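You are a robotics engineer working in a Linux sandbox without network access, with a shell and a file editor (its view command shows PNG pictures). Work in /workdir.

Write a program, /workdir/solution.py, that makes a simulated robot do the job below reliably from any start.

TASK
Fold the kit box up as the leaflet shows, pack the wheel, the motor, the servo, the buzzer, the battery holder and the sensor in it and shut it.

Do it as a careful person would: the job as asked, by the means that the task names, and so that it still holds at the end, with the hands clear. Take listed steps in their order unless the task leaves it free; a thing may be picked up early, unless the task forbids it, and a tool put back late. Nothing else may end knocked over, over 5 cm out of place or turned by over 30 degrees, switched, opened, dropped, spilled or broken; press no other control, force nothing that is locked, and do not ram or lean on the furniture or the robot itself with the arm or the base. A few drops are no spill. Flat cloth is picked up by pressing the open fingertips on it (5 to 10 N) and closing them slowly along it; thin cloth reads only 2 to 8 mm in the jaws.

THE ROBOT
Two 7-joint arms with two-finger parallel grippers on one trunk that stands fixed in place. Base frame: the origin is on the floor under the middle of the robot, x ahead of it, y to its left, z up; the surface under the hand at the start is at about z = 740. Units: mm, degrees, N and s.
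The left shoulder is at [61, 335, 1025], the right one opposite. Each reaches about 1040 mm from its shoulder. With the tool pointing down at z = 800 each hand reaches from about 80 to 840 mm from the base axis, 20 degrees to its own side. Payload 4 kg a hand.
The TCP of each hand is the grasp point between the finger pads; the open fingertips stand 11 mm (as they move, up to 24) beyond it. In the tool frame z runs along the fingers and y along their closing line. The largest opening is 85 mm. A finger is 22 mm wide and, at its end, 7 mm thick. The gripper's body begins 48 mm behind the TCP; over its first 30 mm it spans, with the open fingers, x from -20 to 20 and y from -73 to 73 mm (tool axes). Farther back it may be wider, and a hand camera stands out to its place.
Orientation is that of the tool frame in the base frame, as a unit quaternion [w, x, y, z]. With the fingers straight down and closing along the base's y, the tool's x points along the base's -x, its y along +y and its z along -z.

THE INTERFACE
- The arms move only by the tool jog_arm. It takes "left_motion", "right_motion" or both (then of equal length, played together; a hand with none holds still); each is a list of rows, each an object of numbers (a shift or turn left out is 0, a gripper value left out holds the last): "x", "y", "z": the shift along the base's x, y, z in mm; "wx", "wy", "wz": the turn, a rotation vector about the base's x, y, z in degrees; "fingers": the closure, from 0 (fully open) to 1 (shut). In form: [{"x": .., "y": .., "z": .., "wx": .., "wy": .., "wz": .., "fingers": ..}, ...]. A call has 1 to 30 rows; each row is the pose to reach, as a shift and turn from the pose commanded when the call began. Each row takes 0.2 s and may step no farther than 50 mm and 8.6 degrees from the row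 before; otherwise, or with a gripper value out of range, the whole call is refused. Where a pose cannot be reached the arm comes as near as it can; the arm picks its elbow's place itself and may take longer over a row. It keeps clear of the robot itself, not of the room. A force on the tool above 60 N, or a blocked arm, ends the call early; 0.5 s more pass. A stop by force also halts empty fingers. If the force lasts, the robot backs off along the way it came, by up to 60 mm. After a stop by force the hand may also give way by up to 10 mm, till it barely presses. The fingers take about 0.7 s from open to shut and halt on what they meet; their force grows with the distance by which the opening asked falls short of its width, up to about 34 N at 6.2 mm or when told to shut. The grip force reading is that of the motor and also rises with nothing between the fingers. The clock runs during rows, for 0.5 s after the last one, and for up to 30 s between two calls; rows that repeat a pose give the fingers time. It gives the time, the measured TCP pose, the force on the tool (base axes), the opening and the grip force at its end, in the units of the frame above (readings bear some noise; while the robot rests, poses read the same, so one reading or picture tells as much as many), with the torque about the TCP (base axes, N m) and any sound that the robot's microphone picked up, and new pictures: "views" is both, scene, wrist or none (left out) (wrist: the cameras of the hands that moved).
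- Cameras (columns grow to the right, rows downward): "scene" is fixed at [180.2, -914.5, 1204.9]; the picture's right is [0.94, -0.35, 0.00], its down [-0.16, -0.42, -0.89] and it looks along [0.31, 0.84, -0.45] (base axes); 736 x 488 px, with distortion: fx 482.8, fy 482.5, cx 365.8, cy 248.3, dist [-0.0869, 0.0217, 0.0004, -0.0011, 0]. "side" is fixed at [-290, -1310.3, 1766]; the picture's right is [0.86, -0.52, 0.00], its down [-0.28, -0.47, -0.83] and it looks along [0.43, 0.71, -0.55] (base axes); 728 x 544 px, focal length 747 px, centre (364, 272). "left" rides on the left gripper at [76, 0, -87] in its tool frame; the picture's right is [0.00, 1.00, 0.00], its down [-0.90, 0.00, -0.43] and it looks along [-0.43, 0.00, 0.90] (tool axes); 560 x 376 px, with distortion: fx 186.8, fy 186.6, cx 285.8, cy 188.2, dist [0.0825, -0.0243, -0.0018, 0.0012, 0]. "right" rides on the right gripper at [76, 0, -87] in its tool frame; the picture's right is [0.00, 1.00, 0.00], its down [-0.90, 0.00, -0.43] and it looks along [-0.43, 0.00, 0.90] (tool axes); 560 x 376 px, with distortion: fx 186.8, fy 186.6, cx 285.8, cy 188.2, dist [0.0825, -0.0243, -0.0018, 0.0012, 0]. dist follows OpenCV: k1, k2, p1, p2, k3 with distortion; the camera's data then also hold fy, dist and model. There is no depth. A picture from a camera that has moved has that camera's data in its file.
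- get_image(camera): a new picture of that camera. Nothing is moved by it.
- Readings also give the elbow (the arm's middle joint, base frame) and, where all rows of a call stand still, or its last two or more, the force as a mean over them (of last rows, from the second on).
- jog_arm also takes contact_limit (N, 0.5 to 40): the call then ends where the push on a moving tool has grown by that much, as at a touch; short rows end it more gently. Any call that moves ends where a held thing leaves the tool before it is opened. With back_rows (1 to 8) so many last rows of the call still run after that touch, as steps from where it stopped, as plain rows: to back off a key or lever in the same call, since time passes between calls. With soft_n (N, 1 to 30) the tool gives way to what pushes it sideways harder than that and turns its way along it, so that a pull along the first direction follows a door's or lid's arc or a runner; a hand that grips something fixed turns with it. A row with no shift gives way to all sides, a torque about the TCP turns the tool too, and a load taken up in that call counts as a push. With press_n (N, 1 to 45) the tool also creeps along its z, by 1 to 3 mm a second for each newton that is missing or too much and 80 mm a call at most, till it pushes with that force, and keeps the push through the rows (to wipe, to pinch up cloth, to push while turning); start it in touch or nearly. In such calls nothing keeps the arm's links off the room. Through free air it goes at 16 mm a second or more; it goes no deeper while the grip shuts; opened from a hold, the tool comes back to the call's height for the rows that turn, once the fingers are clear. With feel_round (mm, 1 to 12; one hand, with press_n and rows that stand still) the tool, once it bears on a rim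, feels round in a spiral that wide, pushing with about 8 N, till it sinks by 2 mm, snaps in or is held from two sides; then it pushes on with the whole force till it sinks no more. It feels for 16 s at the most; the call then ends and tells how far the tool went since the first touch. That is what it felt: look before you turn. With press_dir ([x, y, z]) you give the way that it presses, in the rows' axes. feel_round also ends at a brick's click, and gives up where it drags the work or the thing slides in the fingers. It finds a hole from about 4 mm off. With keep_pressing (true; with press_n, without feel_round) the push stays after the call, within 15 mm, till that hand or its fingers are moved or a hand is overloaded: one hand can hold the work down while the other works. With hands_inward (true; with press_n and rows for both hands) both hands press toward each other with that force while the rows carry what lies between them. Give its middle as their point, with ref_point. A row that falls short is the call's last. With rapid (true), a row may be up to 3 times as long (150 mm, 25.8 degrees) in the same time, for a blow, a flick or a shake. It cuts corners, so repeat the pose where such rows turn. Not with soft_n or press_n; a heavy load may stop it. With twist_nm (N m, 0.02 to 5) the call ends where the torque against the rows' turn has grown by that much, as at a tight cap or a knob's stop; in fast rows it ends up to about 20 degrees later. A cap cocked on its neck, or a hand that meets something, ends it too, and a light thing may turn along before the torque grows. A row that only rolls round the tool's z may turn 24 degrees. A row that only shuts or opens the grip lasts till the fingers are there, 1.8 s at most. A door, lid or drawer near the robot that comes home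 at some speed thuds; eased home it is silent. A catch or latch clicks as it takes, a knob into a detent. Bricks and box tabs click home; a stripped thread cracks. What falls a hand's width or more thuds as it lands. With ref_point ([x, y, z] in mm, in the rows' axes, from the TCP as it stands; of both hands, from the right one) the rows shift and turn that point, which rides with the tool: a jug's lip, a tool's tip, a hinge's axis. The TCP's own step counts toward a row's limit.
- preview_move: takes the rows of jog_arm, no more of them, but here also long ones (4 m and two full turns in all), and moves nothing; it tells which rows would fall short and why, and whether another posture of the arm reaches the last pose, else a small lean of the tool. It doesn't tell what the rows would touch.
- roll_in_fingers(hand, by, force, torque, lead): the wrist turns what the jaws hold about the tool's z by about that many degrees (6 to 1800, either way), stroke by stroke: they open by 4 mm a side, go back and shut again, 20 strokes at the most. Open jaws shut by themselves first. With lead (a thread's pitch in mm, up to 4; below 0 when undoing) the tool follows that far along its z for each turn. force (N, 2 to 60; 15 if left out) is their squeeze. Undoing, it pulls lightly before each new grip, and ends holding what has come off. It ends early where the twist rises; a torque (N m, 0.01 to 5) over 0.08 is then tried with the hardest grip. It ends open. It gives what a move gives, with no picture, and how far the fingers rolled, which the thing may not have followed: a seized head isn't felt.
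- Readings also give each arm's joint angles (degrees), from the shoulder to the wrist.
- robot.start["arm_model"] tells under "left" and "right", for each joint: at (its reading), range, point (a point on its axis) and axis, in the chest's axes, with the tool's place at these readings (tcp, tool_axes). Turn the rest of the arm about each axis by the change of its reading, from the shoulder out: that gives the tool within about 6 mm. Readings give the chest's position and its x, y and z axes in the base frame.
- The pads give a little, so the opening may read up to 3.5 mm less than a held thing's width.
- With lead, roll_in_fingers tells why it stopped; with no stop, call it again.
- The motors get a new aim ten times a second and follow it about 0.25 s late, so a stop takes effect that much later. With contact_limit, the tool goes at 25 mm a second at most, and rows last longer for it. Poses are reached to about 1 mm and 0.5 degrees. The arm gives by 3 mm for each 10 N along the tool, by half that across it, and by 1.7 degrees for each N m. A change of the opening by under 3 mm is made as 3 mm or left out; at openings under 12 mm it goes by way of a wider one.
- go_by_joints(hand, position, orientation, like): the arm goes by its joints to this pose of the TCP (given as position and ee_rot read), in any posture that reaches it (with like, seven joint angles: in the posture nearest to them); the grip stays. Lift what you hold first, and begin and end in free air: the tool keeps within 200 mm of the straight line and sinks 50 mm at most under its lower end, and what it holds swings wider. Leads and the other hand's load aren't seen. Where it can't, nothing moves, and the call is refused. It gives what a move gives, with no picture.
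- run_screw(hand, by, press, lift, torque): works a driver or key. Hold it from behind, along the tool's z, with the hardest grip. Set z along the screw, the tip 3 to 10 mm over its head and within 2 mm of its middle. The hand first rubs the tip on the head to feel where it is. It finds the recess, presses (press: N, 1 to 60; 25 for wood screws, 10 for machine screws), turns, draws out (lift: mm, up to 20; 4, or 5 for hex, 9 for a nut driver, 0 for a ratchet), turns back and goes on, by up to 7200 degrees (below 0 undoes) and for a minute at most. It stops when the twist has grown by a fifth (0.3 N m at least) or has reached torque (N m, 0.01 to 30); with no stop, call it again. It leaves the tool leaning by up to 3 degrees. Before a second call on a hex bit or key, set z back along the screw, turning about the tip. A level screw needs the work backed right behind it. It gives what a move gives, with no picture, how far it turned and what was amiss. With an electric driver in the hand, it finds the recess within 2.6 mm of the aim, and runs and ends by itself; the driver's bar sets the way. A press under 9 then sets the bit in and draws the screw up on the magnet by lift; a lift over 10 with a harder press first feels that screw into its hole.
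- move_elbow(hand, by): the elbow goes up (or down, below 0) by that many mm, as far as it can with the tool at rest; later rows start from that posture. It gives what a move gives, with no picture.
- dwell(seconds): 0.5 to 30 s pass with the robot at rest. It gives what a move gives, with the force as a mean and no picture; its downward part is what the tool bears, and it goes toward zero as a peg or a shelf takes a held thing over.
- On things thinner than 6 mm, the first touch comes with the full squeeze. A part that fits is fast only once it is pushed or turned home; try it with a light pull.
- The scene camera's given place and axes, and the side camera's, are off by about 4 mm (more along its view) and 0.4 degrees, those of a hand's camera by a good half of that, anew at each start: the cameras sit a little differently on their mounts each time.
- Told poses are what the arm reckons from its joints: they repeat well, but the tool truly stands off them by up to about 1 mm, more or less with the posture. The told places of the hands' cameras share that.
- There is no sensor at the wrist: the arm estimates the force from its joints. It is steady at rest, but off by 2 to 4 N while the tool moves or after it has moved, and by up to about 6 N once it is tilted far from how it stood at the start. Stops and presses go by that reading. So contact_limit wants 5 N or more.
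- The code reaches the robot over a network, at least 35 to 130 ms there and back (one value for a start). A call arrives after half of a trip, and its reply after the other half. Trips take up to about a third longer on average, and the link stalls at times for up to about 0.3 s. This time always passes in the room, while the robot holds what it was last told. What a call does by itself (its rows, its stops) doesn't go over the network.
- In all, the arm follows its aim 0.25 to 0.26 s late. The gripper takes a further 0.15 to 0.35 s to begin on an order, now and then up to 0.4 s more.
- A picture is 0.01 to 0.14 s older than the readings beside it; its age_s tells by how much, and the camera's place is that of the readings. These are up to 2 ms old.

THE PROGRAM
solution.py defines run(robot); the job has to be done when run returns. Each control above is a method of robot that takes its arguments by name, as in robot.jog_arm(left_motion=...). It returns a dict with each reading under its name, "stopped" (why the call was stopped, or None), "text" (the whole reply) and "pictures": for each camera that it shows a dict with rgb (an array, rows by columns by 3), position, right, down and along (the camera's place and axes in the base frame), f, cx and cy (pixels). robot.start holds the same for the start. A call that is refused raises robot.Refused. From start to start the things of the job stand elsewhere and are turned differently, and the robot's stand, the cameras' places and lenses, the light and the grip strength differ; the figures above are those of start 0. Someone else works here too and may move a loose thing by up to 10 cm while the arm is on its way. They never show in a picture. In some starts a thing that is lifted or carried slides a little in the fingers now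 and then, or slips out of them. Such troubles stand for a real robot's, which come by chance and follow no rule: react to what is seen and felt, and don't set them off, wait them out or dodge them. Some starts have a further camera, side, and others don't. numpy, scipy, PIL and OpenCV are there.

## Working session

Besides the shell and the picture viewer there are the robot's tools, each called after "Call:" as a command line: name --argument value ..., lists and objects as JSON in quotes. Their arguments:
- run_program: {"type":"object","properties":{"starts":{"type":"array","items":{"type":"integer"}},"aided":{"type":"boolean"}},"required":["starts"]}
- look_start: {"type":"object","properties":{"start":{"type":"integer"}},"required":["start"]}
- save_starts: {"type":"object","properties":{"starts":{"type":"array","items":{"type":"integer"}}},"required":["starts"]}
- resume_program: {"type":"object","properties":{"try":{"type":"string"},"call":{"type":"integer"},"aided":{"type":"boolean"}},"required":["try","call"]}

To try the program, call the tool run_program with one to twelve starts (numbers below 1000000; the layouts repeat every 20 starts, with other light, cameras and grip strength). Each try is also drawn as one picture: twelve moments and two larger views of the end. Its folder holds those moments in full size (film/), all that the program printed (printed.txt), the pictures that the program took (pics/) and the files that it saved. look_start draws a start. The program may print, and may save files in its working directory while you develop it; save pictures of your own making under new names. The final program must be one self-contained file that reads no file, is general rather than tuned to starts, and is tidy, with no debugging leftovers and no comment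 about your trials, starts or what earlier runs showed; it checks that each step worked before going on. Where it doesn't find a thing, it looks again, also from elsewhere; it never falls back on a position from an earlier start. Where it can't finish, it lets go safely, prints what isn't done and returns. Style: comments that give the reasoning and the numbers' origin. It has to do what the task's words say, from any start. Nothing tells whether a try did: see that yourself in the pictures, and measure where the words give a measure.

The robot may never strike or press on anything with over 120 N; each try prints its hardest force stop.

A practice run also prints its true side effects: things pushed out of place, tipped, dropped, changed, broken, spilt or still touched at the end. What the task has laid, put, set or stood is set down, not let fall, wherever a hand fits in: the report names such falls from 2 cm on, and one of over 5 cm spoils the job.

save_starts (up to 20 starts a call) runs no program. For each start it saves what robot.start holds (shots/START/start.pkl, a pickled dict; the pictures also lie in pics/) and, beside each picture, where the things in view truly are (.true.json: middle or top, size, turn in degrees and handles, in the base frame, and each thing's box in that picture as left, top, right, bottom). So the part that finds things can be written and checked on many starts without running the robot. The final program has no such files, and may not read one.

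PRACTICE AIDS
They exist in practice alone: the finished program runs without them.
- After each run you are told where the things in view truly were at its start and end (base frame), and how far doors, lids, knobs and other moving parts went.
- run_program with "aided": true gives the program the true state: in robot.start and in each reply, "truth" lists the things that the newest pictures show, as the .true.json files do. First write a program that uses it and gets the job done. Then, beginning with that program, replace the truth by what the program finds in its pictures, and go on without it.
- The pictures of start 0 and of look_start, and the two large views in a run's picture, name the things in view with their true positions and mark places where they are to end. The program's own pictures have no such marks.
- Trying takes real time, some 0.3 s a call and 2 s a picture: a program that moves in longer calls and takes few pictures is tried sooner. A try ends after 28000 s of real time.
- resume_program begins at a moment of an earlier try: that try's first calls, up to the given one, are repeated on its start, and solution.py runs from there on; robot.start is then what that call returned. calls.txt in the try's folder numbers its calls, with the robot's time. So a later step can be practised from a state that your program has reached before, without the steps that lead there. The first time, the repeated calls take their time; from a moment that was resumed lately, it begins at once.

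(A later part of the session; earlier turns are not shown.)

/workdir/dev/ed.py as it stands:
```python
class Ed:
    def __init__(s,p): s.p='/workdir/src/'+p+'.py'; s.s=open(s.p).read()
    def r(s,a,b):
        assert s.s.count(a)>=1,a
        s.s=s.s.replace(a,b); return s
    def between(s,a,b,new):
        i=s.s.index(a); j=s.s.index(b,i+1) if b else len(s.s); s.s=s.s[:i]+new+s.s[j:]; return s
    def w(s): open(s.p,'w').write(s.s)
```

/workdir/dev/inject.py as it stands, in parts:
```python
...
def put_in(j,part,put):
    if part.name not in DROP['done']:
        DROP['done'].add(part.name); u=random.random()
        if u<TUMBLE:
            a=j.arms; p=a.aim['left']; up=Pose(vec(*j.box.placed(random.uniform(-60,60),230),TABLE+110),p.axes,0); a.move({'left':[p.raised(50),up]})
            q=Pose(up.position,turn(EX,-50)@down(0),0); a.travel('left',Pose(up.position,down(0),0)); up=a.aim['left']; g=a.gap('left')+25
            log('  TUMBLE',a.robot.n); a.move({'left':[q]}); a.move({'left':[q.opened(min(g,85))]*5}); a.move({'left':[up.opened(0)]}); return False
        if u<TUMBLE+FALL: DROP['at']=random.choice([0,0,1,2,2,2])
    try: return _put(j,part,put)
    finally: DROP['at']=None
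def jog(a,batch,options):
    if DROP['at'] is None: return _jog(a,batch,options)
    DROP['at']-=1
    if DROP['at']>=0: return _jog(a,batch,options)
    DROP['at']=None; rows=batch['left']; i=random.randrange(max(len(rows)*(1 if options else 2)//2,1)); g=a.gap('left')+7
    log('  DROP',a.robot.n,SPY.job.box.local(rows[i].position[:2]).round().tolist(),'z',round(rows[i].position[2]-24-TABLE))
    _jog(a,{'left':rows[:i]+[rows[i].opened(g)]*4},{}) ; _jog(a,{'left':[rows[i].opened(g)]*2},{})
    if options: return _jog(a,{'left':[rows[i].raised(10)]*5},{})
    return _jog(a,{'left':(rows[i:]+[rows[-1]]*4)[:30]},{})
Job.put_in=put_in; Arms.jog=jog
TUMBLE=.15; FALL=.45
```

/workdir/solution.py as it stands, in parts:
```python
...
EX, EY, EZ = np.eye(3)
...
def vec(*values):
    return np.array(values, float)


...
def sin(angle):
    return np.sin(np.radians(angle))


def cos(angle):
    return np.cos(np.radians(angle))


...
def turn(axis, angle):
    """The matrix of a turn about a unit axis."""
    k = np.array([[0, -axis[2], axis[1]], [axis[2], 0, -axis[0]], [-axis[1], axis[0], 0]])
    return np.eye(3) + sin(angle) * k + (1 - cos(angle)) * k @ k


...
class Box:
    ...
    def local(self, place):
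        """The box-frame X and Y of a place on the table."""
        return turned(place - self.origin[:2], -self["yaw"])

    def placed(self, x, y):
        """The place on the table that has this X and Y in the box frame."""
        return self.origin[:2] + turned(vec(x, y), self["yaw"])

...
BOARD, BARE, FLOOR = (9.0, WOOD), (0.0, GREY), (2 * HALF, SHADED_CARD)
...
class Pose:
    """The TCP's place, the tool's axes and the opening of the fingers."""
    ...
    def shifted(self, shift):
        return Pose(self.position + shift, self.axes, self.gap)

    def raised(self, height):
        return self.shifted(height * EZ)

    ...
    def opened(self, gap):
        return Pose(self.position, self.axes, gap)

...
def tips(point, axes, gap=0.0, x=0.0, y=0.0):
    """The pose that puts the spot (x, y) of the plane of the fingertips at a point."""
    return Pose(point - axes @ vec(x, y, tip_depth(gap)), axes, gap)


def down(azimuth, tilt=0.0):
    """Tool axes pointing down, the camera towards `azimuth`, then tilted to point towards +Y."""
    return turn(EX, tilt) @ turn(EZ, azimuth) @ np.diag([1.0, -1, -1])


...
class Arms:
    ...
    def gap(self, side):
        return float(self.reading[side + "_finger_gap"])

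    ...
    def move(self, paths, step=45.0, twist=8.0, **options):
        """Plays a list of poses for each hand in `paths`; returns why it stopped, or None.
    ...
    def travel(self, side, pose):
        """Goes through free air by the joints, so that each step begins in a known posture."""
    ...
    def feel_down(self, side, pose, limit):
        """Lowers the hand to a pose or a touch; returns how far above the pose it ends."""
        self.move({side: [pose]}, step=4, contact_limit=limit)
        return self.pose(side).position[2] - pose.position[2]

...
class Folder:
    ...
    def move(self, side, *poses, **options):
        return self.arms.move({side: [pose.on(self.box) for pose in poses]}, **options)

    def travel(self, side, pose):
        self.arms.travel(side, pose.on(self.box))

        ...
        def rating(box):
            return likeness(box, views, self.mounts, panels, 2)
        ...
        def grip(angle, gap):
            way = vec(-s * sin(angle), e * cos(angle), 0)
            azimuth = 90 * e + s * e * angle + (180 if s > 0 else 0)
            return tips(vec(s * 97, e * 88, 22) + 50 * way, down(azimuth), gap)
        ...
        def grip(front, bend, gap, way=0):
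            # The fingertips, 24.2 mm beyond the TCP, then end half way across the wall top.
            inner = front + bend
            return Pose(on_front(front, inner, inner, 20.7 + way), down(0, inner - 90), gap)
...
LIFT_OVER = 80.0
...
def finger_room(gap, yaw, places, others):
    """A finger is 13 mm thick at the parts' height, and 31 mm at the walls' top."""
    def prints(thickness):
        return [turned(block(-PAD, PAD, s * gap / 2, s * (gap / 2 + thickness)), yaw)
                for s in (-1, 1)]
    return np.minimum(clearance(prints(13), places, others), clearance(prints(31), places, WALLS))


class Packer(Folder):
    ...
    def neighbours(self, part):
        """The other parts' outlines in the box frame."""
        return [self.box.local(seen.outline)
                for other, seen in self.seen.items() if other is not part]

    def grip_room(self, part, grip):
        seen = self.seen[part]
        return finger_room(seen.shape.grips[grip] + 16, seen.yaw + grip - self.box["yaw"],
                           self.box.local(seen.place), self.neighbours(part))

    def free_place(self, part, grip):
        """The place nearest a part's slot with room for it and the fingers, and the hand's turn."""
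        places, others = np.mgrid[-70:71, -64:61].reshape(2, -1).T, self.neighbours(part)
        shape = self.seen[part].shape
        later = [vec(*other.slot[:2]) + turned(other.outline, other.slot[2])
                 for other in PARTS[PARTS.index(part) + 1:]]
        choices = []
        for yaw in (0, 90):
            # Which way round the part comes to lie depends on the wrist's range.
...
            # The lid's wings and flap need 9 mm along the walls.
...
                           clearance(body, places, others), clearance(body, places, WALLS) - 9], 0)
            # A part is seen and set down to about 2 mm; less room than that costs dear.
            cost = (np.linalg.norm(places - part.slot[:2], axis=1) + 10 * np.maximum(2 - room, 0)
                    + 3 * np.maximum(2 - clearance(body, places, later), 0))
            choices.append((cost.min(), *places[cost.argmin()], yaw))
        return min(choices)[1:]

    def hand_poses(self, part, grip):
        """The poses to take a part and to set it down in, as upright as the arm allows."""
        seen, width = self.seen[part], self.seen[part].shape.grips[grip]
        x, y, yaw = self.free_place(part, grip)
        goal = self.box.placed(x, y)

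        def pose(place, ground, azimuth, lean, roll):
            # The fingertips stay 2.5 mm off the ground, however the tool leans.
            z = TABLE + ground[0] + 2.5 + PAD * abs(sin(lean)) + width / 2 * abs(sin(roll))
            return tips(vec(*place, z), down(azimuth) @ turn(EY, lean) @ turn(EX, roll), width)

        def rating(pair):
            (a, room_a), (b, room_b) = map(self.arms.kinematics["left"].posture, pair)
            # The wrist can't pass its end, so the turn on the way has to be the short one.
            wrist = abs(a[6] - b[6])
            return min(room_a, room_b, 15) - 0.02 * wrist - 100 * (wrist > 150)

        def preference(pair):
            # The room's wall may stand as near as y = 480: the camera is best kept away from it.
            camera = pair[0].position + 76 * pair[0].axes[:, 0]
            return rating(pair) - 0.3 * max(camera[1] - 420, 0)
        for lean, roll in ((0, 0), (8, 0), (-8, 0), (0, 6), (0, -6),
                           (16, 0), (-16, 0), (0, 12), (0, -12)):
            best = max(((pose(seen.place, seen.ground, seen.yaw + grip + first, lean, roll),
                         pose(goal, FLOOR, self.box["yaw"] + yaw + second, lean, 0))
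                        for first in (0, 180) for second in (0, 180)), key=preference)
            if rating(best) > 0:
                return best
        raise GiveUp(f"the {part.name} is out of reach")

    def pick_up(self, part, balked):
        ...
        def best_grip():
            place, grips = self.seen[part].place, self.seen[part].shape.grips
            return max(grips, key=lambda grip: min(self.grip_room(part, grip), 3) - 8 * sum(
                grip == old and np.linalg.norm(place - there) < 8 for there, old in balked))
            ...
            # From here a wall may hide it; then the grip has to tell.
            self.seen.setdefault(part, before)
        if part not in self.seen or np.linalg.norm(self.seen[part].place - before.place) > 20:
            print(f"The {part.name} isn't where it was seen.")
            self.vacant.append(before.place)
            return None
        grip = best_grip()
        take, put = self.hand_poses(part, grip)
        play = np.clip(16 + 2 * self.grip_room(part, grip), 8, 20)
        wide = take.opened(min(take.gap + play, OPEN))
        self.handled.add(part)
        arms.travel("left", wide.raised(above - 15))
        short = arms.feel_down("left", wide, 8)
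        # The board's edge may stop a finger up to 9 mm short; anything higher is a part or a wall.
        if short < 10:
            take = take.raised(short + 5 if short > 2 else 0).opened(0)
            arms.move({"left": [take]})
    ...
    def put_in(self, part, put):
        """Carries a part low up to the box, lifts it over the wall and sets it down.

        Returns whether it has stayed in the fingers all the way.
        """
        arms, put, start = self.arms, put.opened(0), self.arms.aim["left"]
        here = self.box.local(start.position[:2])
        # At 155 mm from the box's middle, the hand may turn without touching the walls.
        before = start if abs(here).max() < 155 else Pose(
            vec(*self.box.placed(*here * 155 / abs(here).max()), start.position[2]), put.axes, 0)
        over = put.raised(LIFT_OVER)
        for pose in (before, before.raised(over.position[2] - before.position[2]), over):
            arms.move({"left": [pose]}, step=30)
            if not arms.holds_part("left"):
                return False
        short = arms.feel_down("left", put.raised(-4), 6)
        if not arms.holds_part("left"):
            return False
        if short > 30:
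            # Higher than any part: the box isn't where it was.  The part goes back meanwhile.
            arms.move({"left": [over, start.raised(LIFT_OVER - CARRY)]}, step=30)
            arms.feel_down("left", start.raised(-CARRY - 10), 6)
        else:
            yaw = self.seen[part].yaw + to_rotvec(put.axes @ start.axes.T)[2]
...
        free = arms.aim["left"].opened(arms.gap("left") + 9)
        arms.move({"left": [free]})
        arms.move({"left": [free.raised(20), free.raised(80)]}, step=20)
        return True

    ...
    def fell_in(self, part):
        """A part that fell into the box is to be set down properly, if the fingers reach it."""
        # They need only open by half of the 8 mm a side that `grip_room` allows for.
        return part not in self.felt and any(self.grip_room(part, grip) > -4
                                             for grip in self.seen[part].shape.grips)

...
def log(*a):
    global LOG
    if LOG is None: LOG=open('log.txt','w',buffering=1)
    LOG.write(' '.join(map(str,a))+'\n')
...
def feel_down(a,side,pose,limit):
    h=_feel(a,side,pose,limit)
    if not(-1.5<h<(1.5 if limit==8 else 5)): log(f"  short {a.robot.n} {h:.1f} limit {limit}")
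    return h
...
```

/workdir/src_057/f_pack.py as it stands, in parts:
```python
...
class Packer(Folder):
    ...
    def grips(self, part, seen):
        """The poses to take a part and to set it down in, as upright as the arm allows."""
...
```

```bash
cd /workdir && for s in 540 548; do grep -B1 "leant" runs/110_start$s/log.txt | grep -v leant | grep -v "^--" | cut -c1-60 | head -4; done; python3 - <<'E'
import sys; sys.path.insert(0,'dev')
from ed import Ed
e=Ed('f_pack')
e.between('''    def grip_room(self, part, grip):''','''    def free_place''','''    def grip_room(self, part, grip):
        """The fingers' room round a part, and how far beside its middle they have the most."""
        # With 6 mm to one side, three quarters of each pad still bear.
        seen, offsets = self.seen[part], vec(0, -3, 3, -6, 6)
        yaw = seen.yaw + grip - self.box["yaw"]
        places = self.box.local(seen.place) + np.outer(offsets, (cos(yaw), sin(yaw)))
        room = finger_room(seen.shape.grips[grip] + 16, yaw, places, self.neighbours(part))
        best = (np.minimum(room, 5) - 0.3 * abs(offsets)).argmax()
        return room[best], offsets[best]

''')
e.r('''        goal = self.box.placed(x, y)

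        def pose(place, ground, azimuth, lean, roll):''','''        goal, (_, offset) = self.box.placed(x, y), self.grip_room(part, grip)

        def pose(place, ground, azimuth, aside, lean, roll):''')
e.r('''            return tips(vec(*place, z), down(azimuth) @ turn(EY, lean) @ turn(EX, roll), width)
''','''            axes = down(azimuth) @ turn(EY, lean) @ turn(EX, roll)
            return tips(vec(*place, z), axes, width, aside)
''')
e.between('''            best = max(((pose(seen.place''','''            if rating(best) > 0''','''            best = max(((pose(seen.place, seen.ground, seen.yaw + grip + first, aside, lean, roll),
                         pose(goal, FLOOR, self.box["yaw"] + yaw + second, aside, lean, 0))
                        for first, aside in ((0, -offset), (180, offset)) for second in (0, 180)),
                       key=preference)
''')
e.r('min(self.grip_room(part, grip), 3) - 8','min(self.grip_room(part, grip)[0], 3) - 8')
e.r('16 + 2 * self.grip_room(part, grip), 8, 20)','16 + 2 * self.grip_room(part, grip)[0], 8, 20)')
e.r('any(self.grip_room(part, grip) > -4','any(self.grip_room(part, grip)[0] > -4')
e.between('''            # Higher than any part: the box isn't''','''        else:
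            yaw = self.seen''','''            # That is a wall: the box has moved, or this grip is too wide.  The part goes on the
            # bare table between box and board, where it can be taken by any grip.
            outside = put.shifted(vec(*self.box.placed(0, 190) - put.position[:2], 0))
            arms.move({"left": [over, outside.raised(LIFT_OVER)]}, step=30)
            arms.feel_down("left", outside.raised(-7), 6)
''')
e.w()
s=open('dev/inject.py').read()
s=s.replace("q=Pose(up.position,turn(EX,-50)@down(0),0); a.travel('left',Pose(up.position,down(0),0))","q=Pose(up.position,turn(EY,-48)@down(90),0); a.travel('left',Pose(up.position,down(90),0))")
s=s.replace("g=a.gap('left')+7\n","""g=a.gap('left')+7
    Y=np.array([SPY.job.box.local(r.position[:2])[1] for r in rows])
    if Y.min()<90 and Y.max()>120 and random.random()<.6:
        y=random.uniform(92,112); k=(y-Y[0])/(Y[-1]-Y[0]); rows=[Pose(rows[0].position+k*(rows[-1].position-rows[0].position),rows[0].axes,0)]+list(rows[1:]); a.move({'left':[rows[0]]}) if DROP.update(at=None) is None else 0; i=0
        log('  DROP wall',a.robot.n,round(y)); _jog(a,{'left':[rows[0].opened(g)]*5},{}); return _jog(a,{'left':[rows[0].opened(0)]*5},{})
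""")
s=s.replace("TUMBLE=.15; FALL=.45","TUMBLE=.1; FALL=.5").replace("random.choice([0,0,1,2,2,2])","random.choice([0,1,2,2,2,2])")
open('dev/inject.py','w').write(s)
E
./mk src/[a-z]_*.py; awk 'length>100' solution.py; ./mkd && cat dev/inject.py >> solution.py && python3 -m py_compile solution.py && cat dev/inject.py | tail -16
```

```text
  TUMBLE 381
  PRINT Freeing the hands: stopped in row 7 (left hand): the
  short 383 86.0 limit 6
  STOP 384 stopped in row 1 (left hand): the arm was blocked
  TUMBLE 424
  PRINT Freeing the hands: stopped in row 7 (left hand): the
  short 426 89.0 limit 6
  STOP 428 stopped in row 3 (left hand): the arm was blocked
    finally: DROP['at']=None
def jog(a,batch,options):
    if DROP['at'] is None: return _jog(a,batch,options)
    DROP['at']-=1
    if DROP['at']>=0: return _jog(a,batch,options)
    DROP['at']=None; rows=batch['left']; i=random.randrange(max(len(rows)*(1 if options else 2)//2,1)); g=a.gap('left')+7
    Y=np.array([SPY.job.box.local(r.position[:2])[1] for r in rows])
    if Y.min()<90 and Y.max()>120 and random.random()<.6:
        y=random.uniform(92,112); k=(y-Y[0])/(Y[-1]-Y[0]); rows=[Pose(rows[0].position+k*(rows[-1].position-rows[0].position),rows[0].axes,0)]+list(rows[1:]); a.move({'left':[rows[0]]}) if DROP.update(at=None) is None else 0; i=0
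        log('  DROP wall',a.robot.n,round(y)); _jog(a,{'left':[rows[0].opened(g)]*5},{}); return _jog(a,{'left':[rows[0].opened(0)]*5},{})
    log('  DROP',a.robot.n,SPY.job.box.local(rows[i].position[:2]).round().tolist(),'z',round(rows[i].position[2]-24-TABLE))
    _jog(a,{'left':rows[:i]+[rows[i].opened(g)]*4},{}) ; _jog(a,{'left':[rows[i].opened(g)]*2},{})
    if options: return _jog(a,{'left':[rows[i].raised(10)]*5},{})
    return _jog(a,{'left':(rows[i:]+[rows[-1]]*4)[:30]},{})
Job.put_in=put_in; Arms.jog=jog
TUMBLE=.1; FALL=.5
```

```bash
cd /workdir && ls && wc -l src/*.py solution.py && tail -60 dev/inject.py
```

```text
__pycache__
dev
lg
mk
mkd
pics
runs
shots
sm
solution.py
src
src_057
src_082
start0
v
    66 src/a_base.py
   133 src/b_box.py
   255 src/c_see.py
   172 src/d_parts.py
   248 src/e_arm.py
   716 src/f_fold.py
   276 src/f_pack.py
    79 src/g_run.py
  2088 solution.py
  4033 total

# practice only: let each part fall once at a random moment of its carry
import random
_put=Job.put_in; _jog=Arms.jog; DROP={'at':None,'done':set()}
def put_in(j,part,put):
    if part.name not in DROP['done']:
        DROP['done'].add(part.name); u=random.random()
        if u<TUMBLE:
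            a=j.arms; p=a.aim['left']; up=Pose(vec(*j.box.placed(random.uniform(-60,60),230),TABLE+110),p.axes,0); a.move({'left':[p.raised(50),up]})
            q=Pose(up.position,turn(EY,-48)@down(90),0); a.travel('left',Pose(up.position,down(90),0)); up=a.aim['left']; g=a.gap('left')+25
            log('  TUMBLE',a.robot.n); a.move({'left':[q]}); a.move({'left':[q.opened(min(g,85))]*5}); a.move({'left':[up.opened(0)]}); return False
        if u<TUMBLE+FALL: DROP['at']=random.choice([0,1,2,2,2,2])
    try: return _put(j,part,put)
    finally: DROP['at']=None
def jog(a,batch,options):
    if DROP['at'] is None: return _jog(a,batch,options)
    DROP['at']-=1
    if DROP['at']>=0: return _jog(a,batch,options)
    DROP['at']=None; rows=batch['left']; i=random.randrange(max(len(rows)*(1 if options else 2)//2,1)); g=a.gap('left')+7
    Y=np.array([SPY.job.box.local(r.position[:2])[1] for r in rows])
    if Y.min()<90 and Y.max()>120 and random.random()<.6:
        y=random.uniform(92,112); k=(y-Y[0])/(Y[-1]-Y[0]); rows=[Pose(rows[0].position+k*(rows[-1].position-rows[0].position),rows[0].axes,0)]+list(rows[1:]); a.move({'left':[rows[0]]}) if DROP.update(at=None) is None else 0; i=0
        log('  DROP wall',a.robot.n,round(y)); _jog(a,{'left':[rows[0].opened(g)]*5},{}); return _jog(a,{'left':[rows[0].opened(0)]*5},{})
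    log('  DROP',a.robot.n,SPY.job.box.local(rows[i].position[:2]).round().tolist(),'z',round(rows[i].position[2]-24-TABLE))
    _jog(a,{'left':rows[:i]+[rows[i].opened(g)]*4},{}) ; _jog(a,{'left':[rows[i].opened(g)]*2},{})
    if options: return _jog(a,{'left':[rows[i].raised(10)]*5},{})
    return _jog(a,{'left':(rows[i:]+[rows[-1]]*4)[:30]},{})
Job.put_in=put_in; Arms.jog=jog
TUMBLE=.1; FALL=.5
```

```bash
cd /workdir && cat src/f_pack.py
```

```text
# ---------------------------------------------------------------------------- packing

# The folded walls, seen from above.
WALLS = [block(-98, -95, -90, 93), block(95, 98, -90, 93), block(-98, 98, 84, 93),
         block(-98, 98, -93, -87)]
# Places in front of the left arm to look for parts from, each with the camera's azimuth.
LOOKOUTS = [(515, 260, 0), (455, 60, 0), (600, 280, -90), (370, 280, -90), (455, -120, 0)]
WAYS = disc(1, step=5).T
# A part may slide down by the 17 mm that the pads cover, and yet has to clear others of 23 mm.
CARRY = 40.0
# To clear the walls, 54 mm above the floor, also with a long part that has swung end down.
LIFT_OVER = 80.0


def clearance(shapes, places, obstacles):
    """How far convex shapes, set at each place, keep from convex obstacles; below 0 they meet."""
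    room, reach = np.full(places.shape[:-1], np.inf), places @ WAYS
    for shape in shapes:
        for obstacle in obstacles:
            gaps = (obstacle @ WAYS).min(0) - (shape @ WAYS).max(0) - reach
            room = np.minimum(room, gaps.max(-1))
    return room


def finger_room(gap, yaw, places, others):
    """A finger is 13 mm thick at the parts' height, and 31 mm at the walls' top."""
    def prints(thickness):
        return [turned(block(-PAD, PAD, s * gap / 2, s * (gap / 2 + thickness)), yaw)
                for s in (-1, 1)]
    return np.minimum(clearance(prints(13), places, others), clearance(prints(31), places, WALLS))


class Packer(Folder):
    """Packs the parts with the left hand, on whose side they lie."""

    def __init__(self, robot):
        super().__init__(robot)
        self.seen = {}  # each part's newest sighting
        self.handled = set()  # the parts that the fingers have gone down for
        self.vacant = []  # places where a closer look has shown no part after all
        self.felt = {}  # where the hand has felt parts come to rest on the box's floor

    def view_of(self, place, azimuth, height):
        """A picture with the place in its middle: the camera looks back at the tool's axis."""
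        self.arms.travel("left", tips(vec(*place, TABLE + height), down(azimuth), OPEN))
        return self.arms.view("left")

    def spot(self, part, view, middle, reach):
        """Notes where a part lies, or forgets its place if it isn't to be seen."""
        seek = partial(spot_part, view=view, mount=self.mounts["left"], middle=middle, reach=reach,
                       box=self.box)
        found, last = [seek(part)], self.seen.pop(part, None)
        if part in self.handled and found[0].merit < 0.15:
            # It may have tumbled.  Its plain sides are like bits of the others, so skip those.
            taken = [seen.place for seen in self.seen.values()] + self.vacant
            found += [seek(part.rolled(angle), taken=taken) for angle in (90, 180, 270)]

        def merit(seen):
            # A second sighting at the same place needs less likeness.
            return seen.merit + 0.08 * bool(last and np.linalg.norm(seen.place - last.place) < 12)
        if max(map(merit, found)) > 0:
            self.seen[part] = max(found, key=merit)

    def look_in_box(self, parts):
        old, view = self.box, self.view_of(self.box.placed(0, -35), 90, 150)
        if self.look([view]) < FAIR_FIT:
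            self.locate("left")
            view = self.view_of(self.box.placed(0, -35), 90, 150)
        self.follow_box(old)
        for part in parts:
            self.spot(part, view, self.box.placed(0, 0), 100)

    def follow_box(self, old):
        """If the box has moved by more than two views may differ, its load has gone with it."""
        spin = self.box["yaw"] - old["yaw"]
        if np.linalg.norm(self.box.origin - old.origin) > 6 or abs(spin) > 3:
            for sightings in (self.seen, self.felt):
                for part, seen in sightings.items():
                    if seen.ground is FLOOR:
                        place = self.box.placed(*old.local(seen.place))
                        sightings[part] = Sighting(seen.shape, 1, place, seen.yaw + spin, FLOOR)

    def search(self, part):
        """Looks from one place after another till the part is seen, noting others on the way."""
        for x, y, azimuth in LOOKOUTS:
            if part not in self.seen:
                view = self.view_of(vec(x, y), azimuth, 220)
                for other in [other for other in PARTS if other not in self.seen]:
                    self.spot(other, view, vec(x, y), 280)
        if part not in self.seen:
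            if part not in self.felt:
                raise GiveUp(f"the {part.name} isn't to be seen")
            self.seen[part] = self.felt[part]

    def neighbours(self, part):
        """The other parts' outlines in the box frame."""
        return [self.box.local(seen.outline)
                for other, seen in self.seen.items() if other is not part]

    def grip_room(self, part, grip):
        """The fingers' room round a part, and how far beside its middle they have the most."""
        # With 6 mm to one side, three quarters of each pad still bear.
        seen, offsets = self.seen[part], vec(0, -3, 3, -6, 6)
        yaw = seen.yaw + grip - self.box["yaw"]
        places = self.box.local(seen.place) + np.outer(offsets, (cos(yaw), sin(yaw)))
        room = finger_room(seen.shape.grips[grip] + 16, yaw, places, self.neighbours(part))
        best = (np.minimum(room, 5) - 0.3 * abs(offsets)).argmax()
        return room[best], offsets[best]

    def free_place(self, part, grip):
        """The place nearest a part's slot with room for it and the fingers, and the hand's turn."""
        places, others = np.mgrid[-70:71, -64:61].reshape(2, -1).T, self.neighbours(part)
        shape = self.seen[part].shape
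        later = [vec(*other.slot[:2]) + turned(other.outline, other.slot[2])
                 for other in PARTS[PARTS.index(part) + 1:]]
        choices = []
        for yaw in (0, 90):
            # Which way round the part comes to lie depends on the wrist's range.
            body = [turned(shape.outline, yaw - grip + flip) for flip in (0, 180)]
            # The lid's wings and flap need 9 mm along the walls.
            room = np.min([finger_room(shape.grips[grip] + 8, yaw, places, others),
                           clearance(body, places, others), clearance(body, places, WALLS) - 9], 0)
            # A part is seen and set down to about 2 mm; less room than that costs dear.
            cost = (np.linalg.norm(places - part.slot[:2], axis=1) + 10 * np.maximum(2 - room, 0)
                    + 3 * np.maximum(2 - clearance(body, places, later), 0))
            choices.append((cost.min(), *places[cost.argmin()], yaw))
        return min(choices)[1:]

    def hand_poses(self, part, grip):
        """The poses to take a part and to set it down in, as upright as the arm allows."""
        seen, width = self.seen[part], self.seen[part].shape.grips[grip]
        x, y, yaw = self.free_place(part, grip)
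        goal, (_, offset) = self.box.placed(x, y), self.grip_room(part, grip)

        def pose(place, ground, azimuth, aside, lean, roll):
            # The fingertips stay 2.5 mm off the ground, however the tool leans.
            z = TABLE + ground[0] + 2.5 + PAD * abs(sin(lean)) + width / 2 * abs(sin(roll))
            axes = down(azimuth) @ turn(EY, lean) @ turn(EX, roll)
            return tips(vec(*place, z), axes, width, aside)

        def rating(pair):
            (a, room_a), (b, room_b) = map(self.arms.kinematics["left"].posture, pair)
            # The wrist can't pass its end, so the turn on the way has to be the short one.
            wrist = abs(a[6] - b[6])
            return min(room_a, room_b, 15) - 0.02 * wrist - 100 * (wrist > 150)

        def preference(pair):
            # The room's wall may stand as near as y = 480: the camera is best kept away from it.
            camera = pair[0].position + 76 * pair[0].axes[:, 0]
            return rating(pair) - 0.3 * max(camera[1] - 420, 0)
        for lean, roll in ((0, 0), (8, 0), (-8, 0), (0, 6), (0, -6),
                           (16, 0), (-16, 0), (0, 12), (0, -12)):
            best = max(((pose(seen.place, seen.ground, seen.yaw + grip + first, aside, lean, roll),
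                         pose(goal, FLOOR, self.box["yaw"] + yaw + second, aside, lean, 0))
                        for first, aside in ((0, -offset), (180, offset)) for second in (0, 180)),
                       key=preference)
            if rating(best) > 0:
                return best
        raise GiveUp(f"the {part.name} is out of reach")

    def pick_up(self, part, balked):
        """Returns the pose to set the part down in, or None if it isn't in the fingers.

        `balked` lists the places and grips that have failed, so that another grip is tried there.
        """
        def best_grip():
            place, grips = self.seen[part].place, self.seen[part].shape.grips
            return max(grips, key=lambda grip: min(self.grip_room(part, grip)[0], 3) - 8 * sum(
                grip == old and np.linalg.norm(place - there) < 8 for there, old in balked))
        arms, before = self.arms, self.seen[part]
        take, _ = self.hand_poses(part, best_grip())
        # Near the box the fingertips have to pass over its 57 mm walls.
        near_box = (abs(self.box.local(before.place)) < 170).all()
        above = 75 if near_box else 55
        arms.travel("left", take.opened(OPEN).raised(above))
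        # It may have been moved meanwhile, and from here it is seen much better.
        self.spot(part, arms.view("left"), before.place, 120)
        if near_box:
            # From here a wall may hide it; then the grip has to tell.
            self.seen.setdefault(part, before)
        if part not in self.seen or np.linalg.norm(self.seen[part].place - before.place) > 20:
            print(f"The {part.name} isn't where it was seen.")
            self.vacant.append(before.place)
            return None
        grip = best_grip()
        take, put = self.hand_poses(part, grip)
        play = np.clip(16 + 2 * self.grip_room(part, grip)[0], 8, 20)
        wide = take.opened(min(take.gap + play, OPEN))
        self.handled.add(part)
        arms.travel("left", wide.raised(above - 15))
        short = arms.feel_down("left", wide, 8)
        # The board's edge may stop a finger up to 9 mm short; anything higher is a part or a wall.
        if short < 10:
            take = take.raised(short + 5 if short > 2 else 0).opened(0)
            arms.move({"left": [take]})
            if arms.holds_part("left"):
                arms.move({"left": [take.raised(CARRY)]}, step=12)
            if arms.holds_part("left"):
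                return put
        print(f"The grip on the {part.name} has failed.")
        arms.move({"left": [wide.raised(above)]})
        balked.append((self.seen[part].place, grip))
        if self.seen[part] is before:
            self.vacant.append(self.seen.pop(part).place)
        return None

    def put_in(self, part, put):
        """Carries a part low up to the box, lifts it over the wall and sets it down.

        Returns whether it has stayed in the fingers all the way.
        """
        arms, put, start = self.arms, put.opened(0), self.arms.aim["left"]
        here = self.box.local(start.position[:2])
        # At 155 mm from the box's middle, the hand may turn without touching the walls.
        before = start if abs(here).max() < 155 else Pose(
            vec(*self.box.placed(*here * 155 / abs(here).max()), start.position[2]), put.axes, 0)
        over = put.raised(LIFT_OVER)
        for pose in (before, before.raised(over.position[2] - before.position[2]), over):
            arms.move({"left": [pose]}, step=30)
            if not arms.holds_part("left"):
                return False
        short = arms.feel_down("left", put.raised(-4), 6)
        if not arms.holds_part("left"):
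            return False
        if short > 30:
            # That is a wall: the box has moved, or this grip is too wide.  The part goes on the
            # bare table between box and board, where it can be taken by any grip.
            outside = put.shifted(vec(*self.box.placed(0, 190) - put.position[:2], 0))
            arms.move({"left": [over, outside.raised(LIFT_OVER)]}, step=30)
            arms.feel_down("left", outside.raised(-7), 6)
        else:
            yaw = self.seen[part].yaw + to_rotvec(put.axes @ start.axes.T)[2]
            self.felt[part] = Sighting(self.seen[part].shape, 1, put.position[:2], yaw, FLOOR)
        free = arms.aim["left"].opened(arms.gap("left") + 9)
        arms.move({"left": [free]})
        arms.move({"left": [free.raised(20), free.raised(80)]}, step=20)
        return True

    def lies_packed(self, part):
        """In the box, and 6 mm or more from its walls."""
        seen = self.seen.get(part)
        return bool(seen and seen.ground is FLOOR
                    and clearance([self.box.local(seen.outline)], np.zeros(2), WALLS) > 6)

    def fell_in(self, part):
        """A part that fell into the box is to be set down properly, if the fingers reach it."""
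        # They need only open by half of the 8 mm a side that `grip_room` allows for.
        return part not in self.felt and any(self.grip_room(part, grip)[0] > -4
                                             for grip in self.seen[part].shape.grips)

    def pack(self, part):
        """A part that is moved or slips out on the way is sought and taken again."""
        if self.arms.holding:
            # The folding is over: both hands make way.
            self.travel("right", behind_lid(240))
            self.release()
        balked = []
        for attempt in range(6):
            self.search(part)
            if self.lies_packed(part) and not (attempt < 4 and self.fell_in(part)):
                return
            put = self.pick_up(part, balked)
            if put:
                self.felt.pop(part, None)
                if not self.put_in(part, put):
                    print(f"The {part.name} has slipped out of the fingers.")
                self.arms.lift("left", 60)
                self.look_in_box([part])

    def pack_strays(self):
        """Takes stock of the box, and fetches back what has left it."""
        self.look_in_box(PARTS)
        for part in PARTS:
            self.pack(part)
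```

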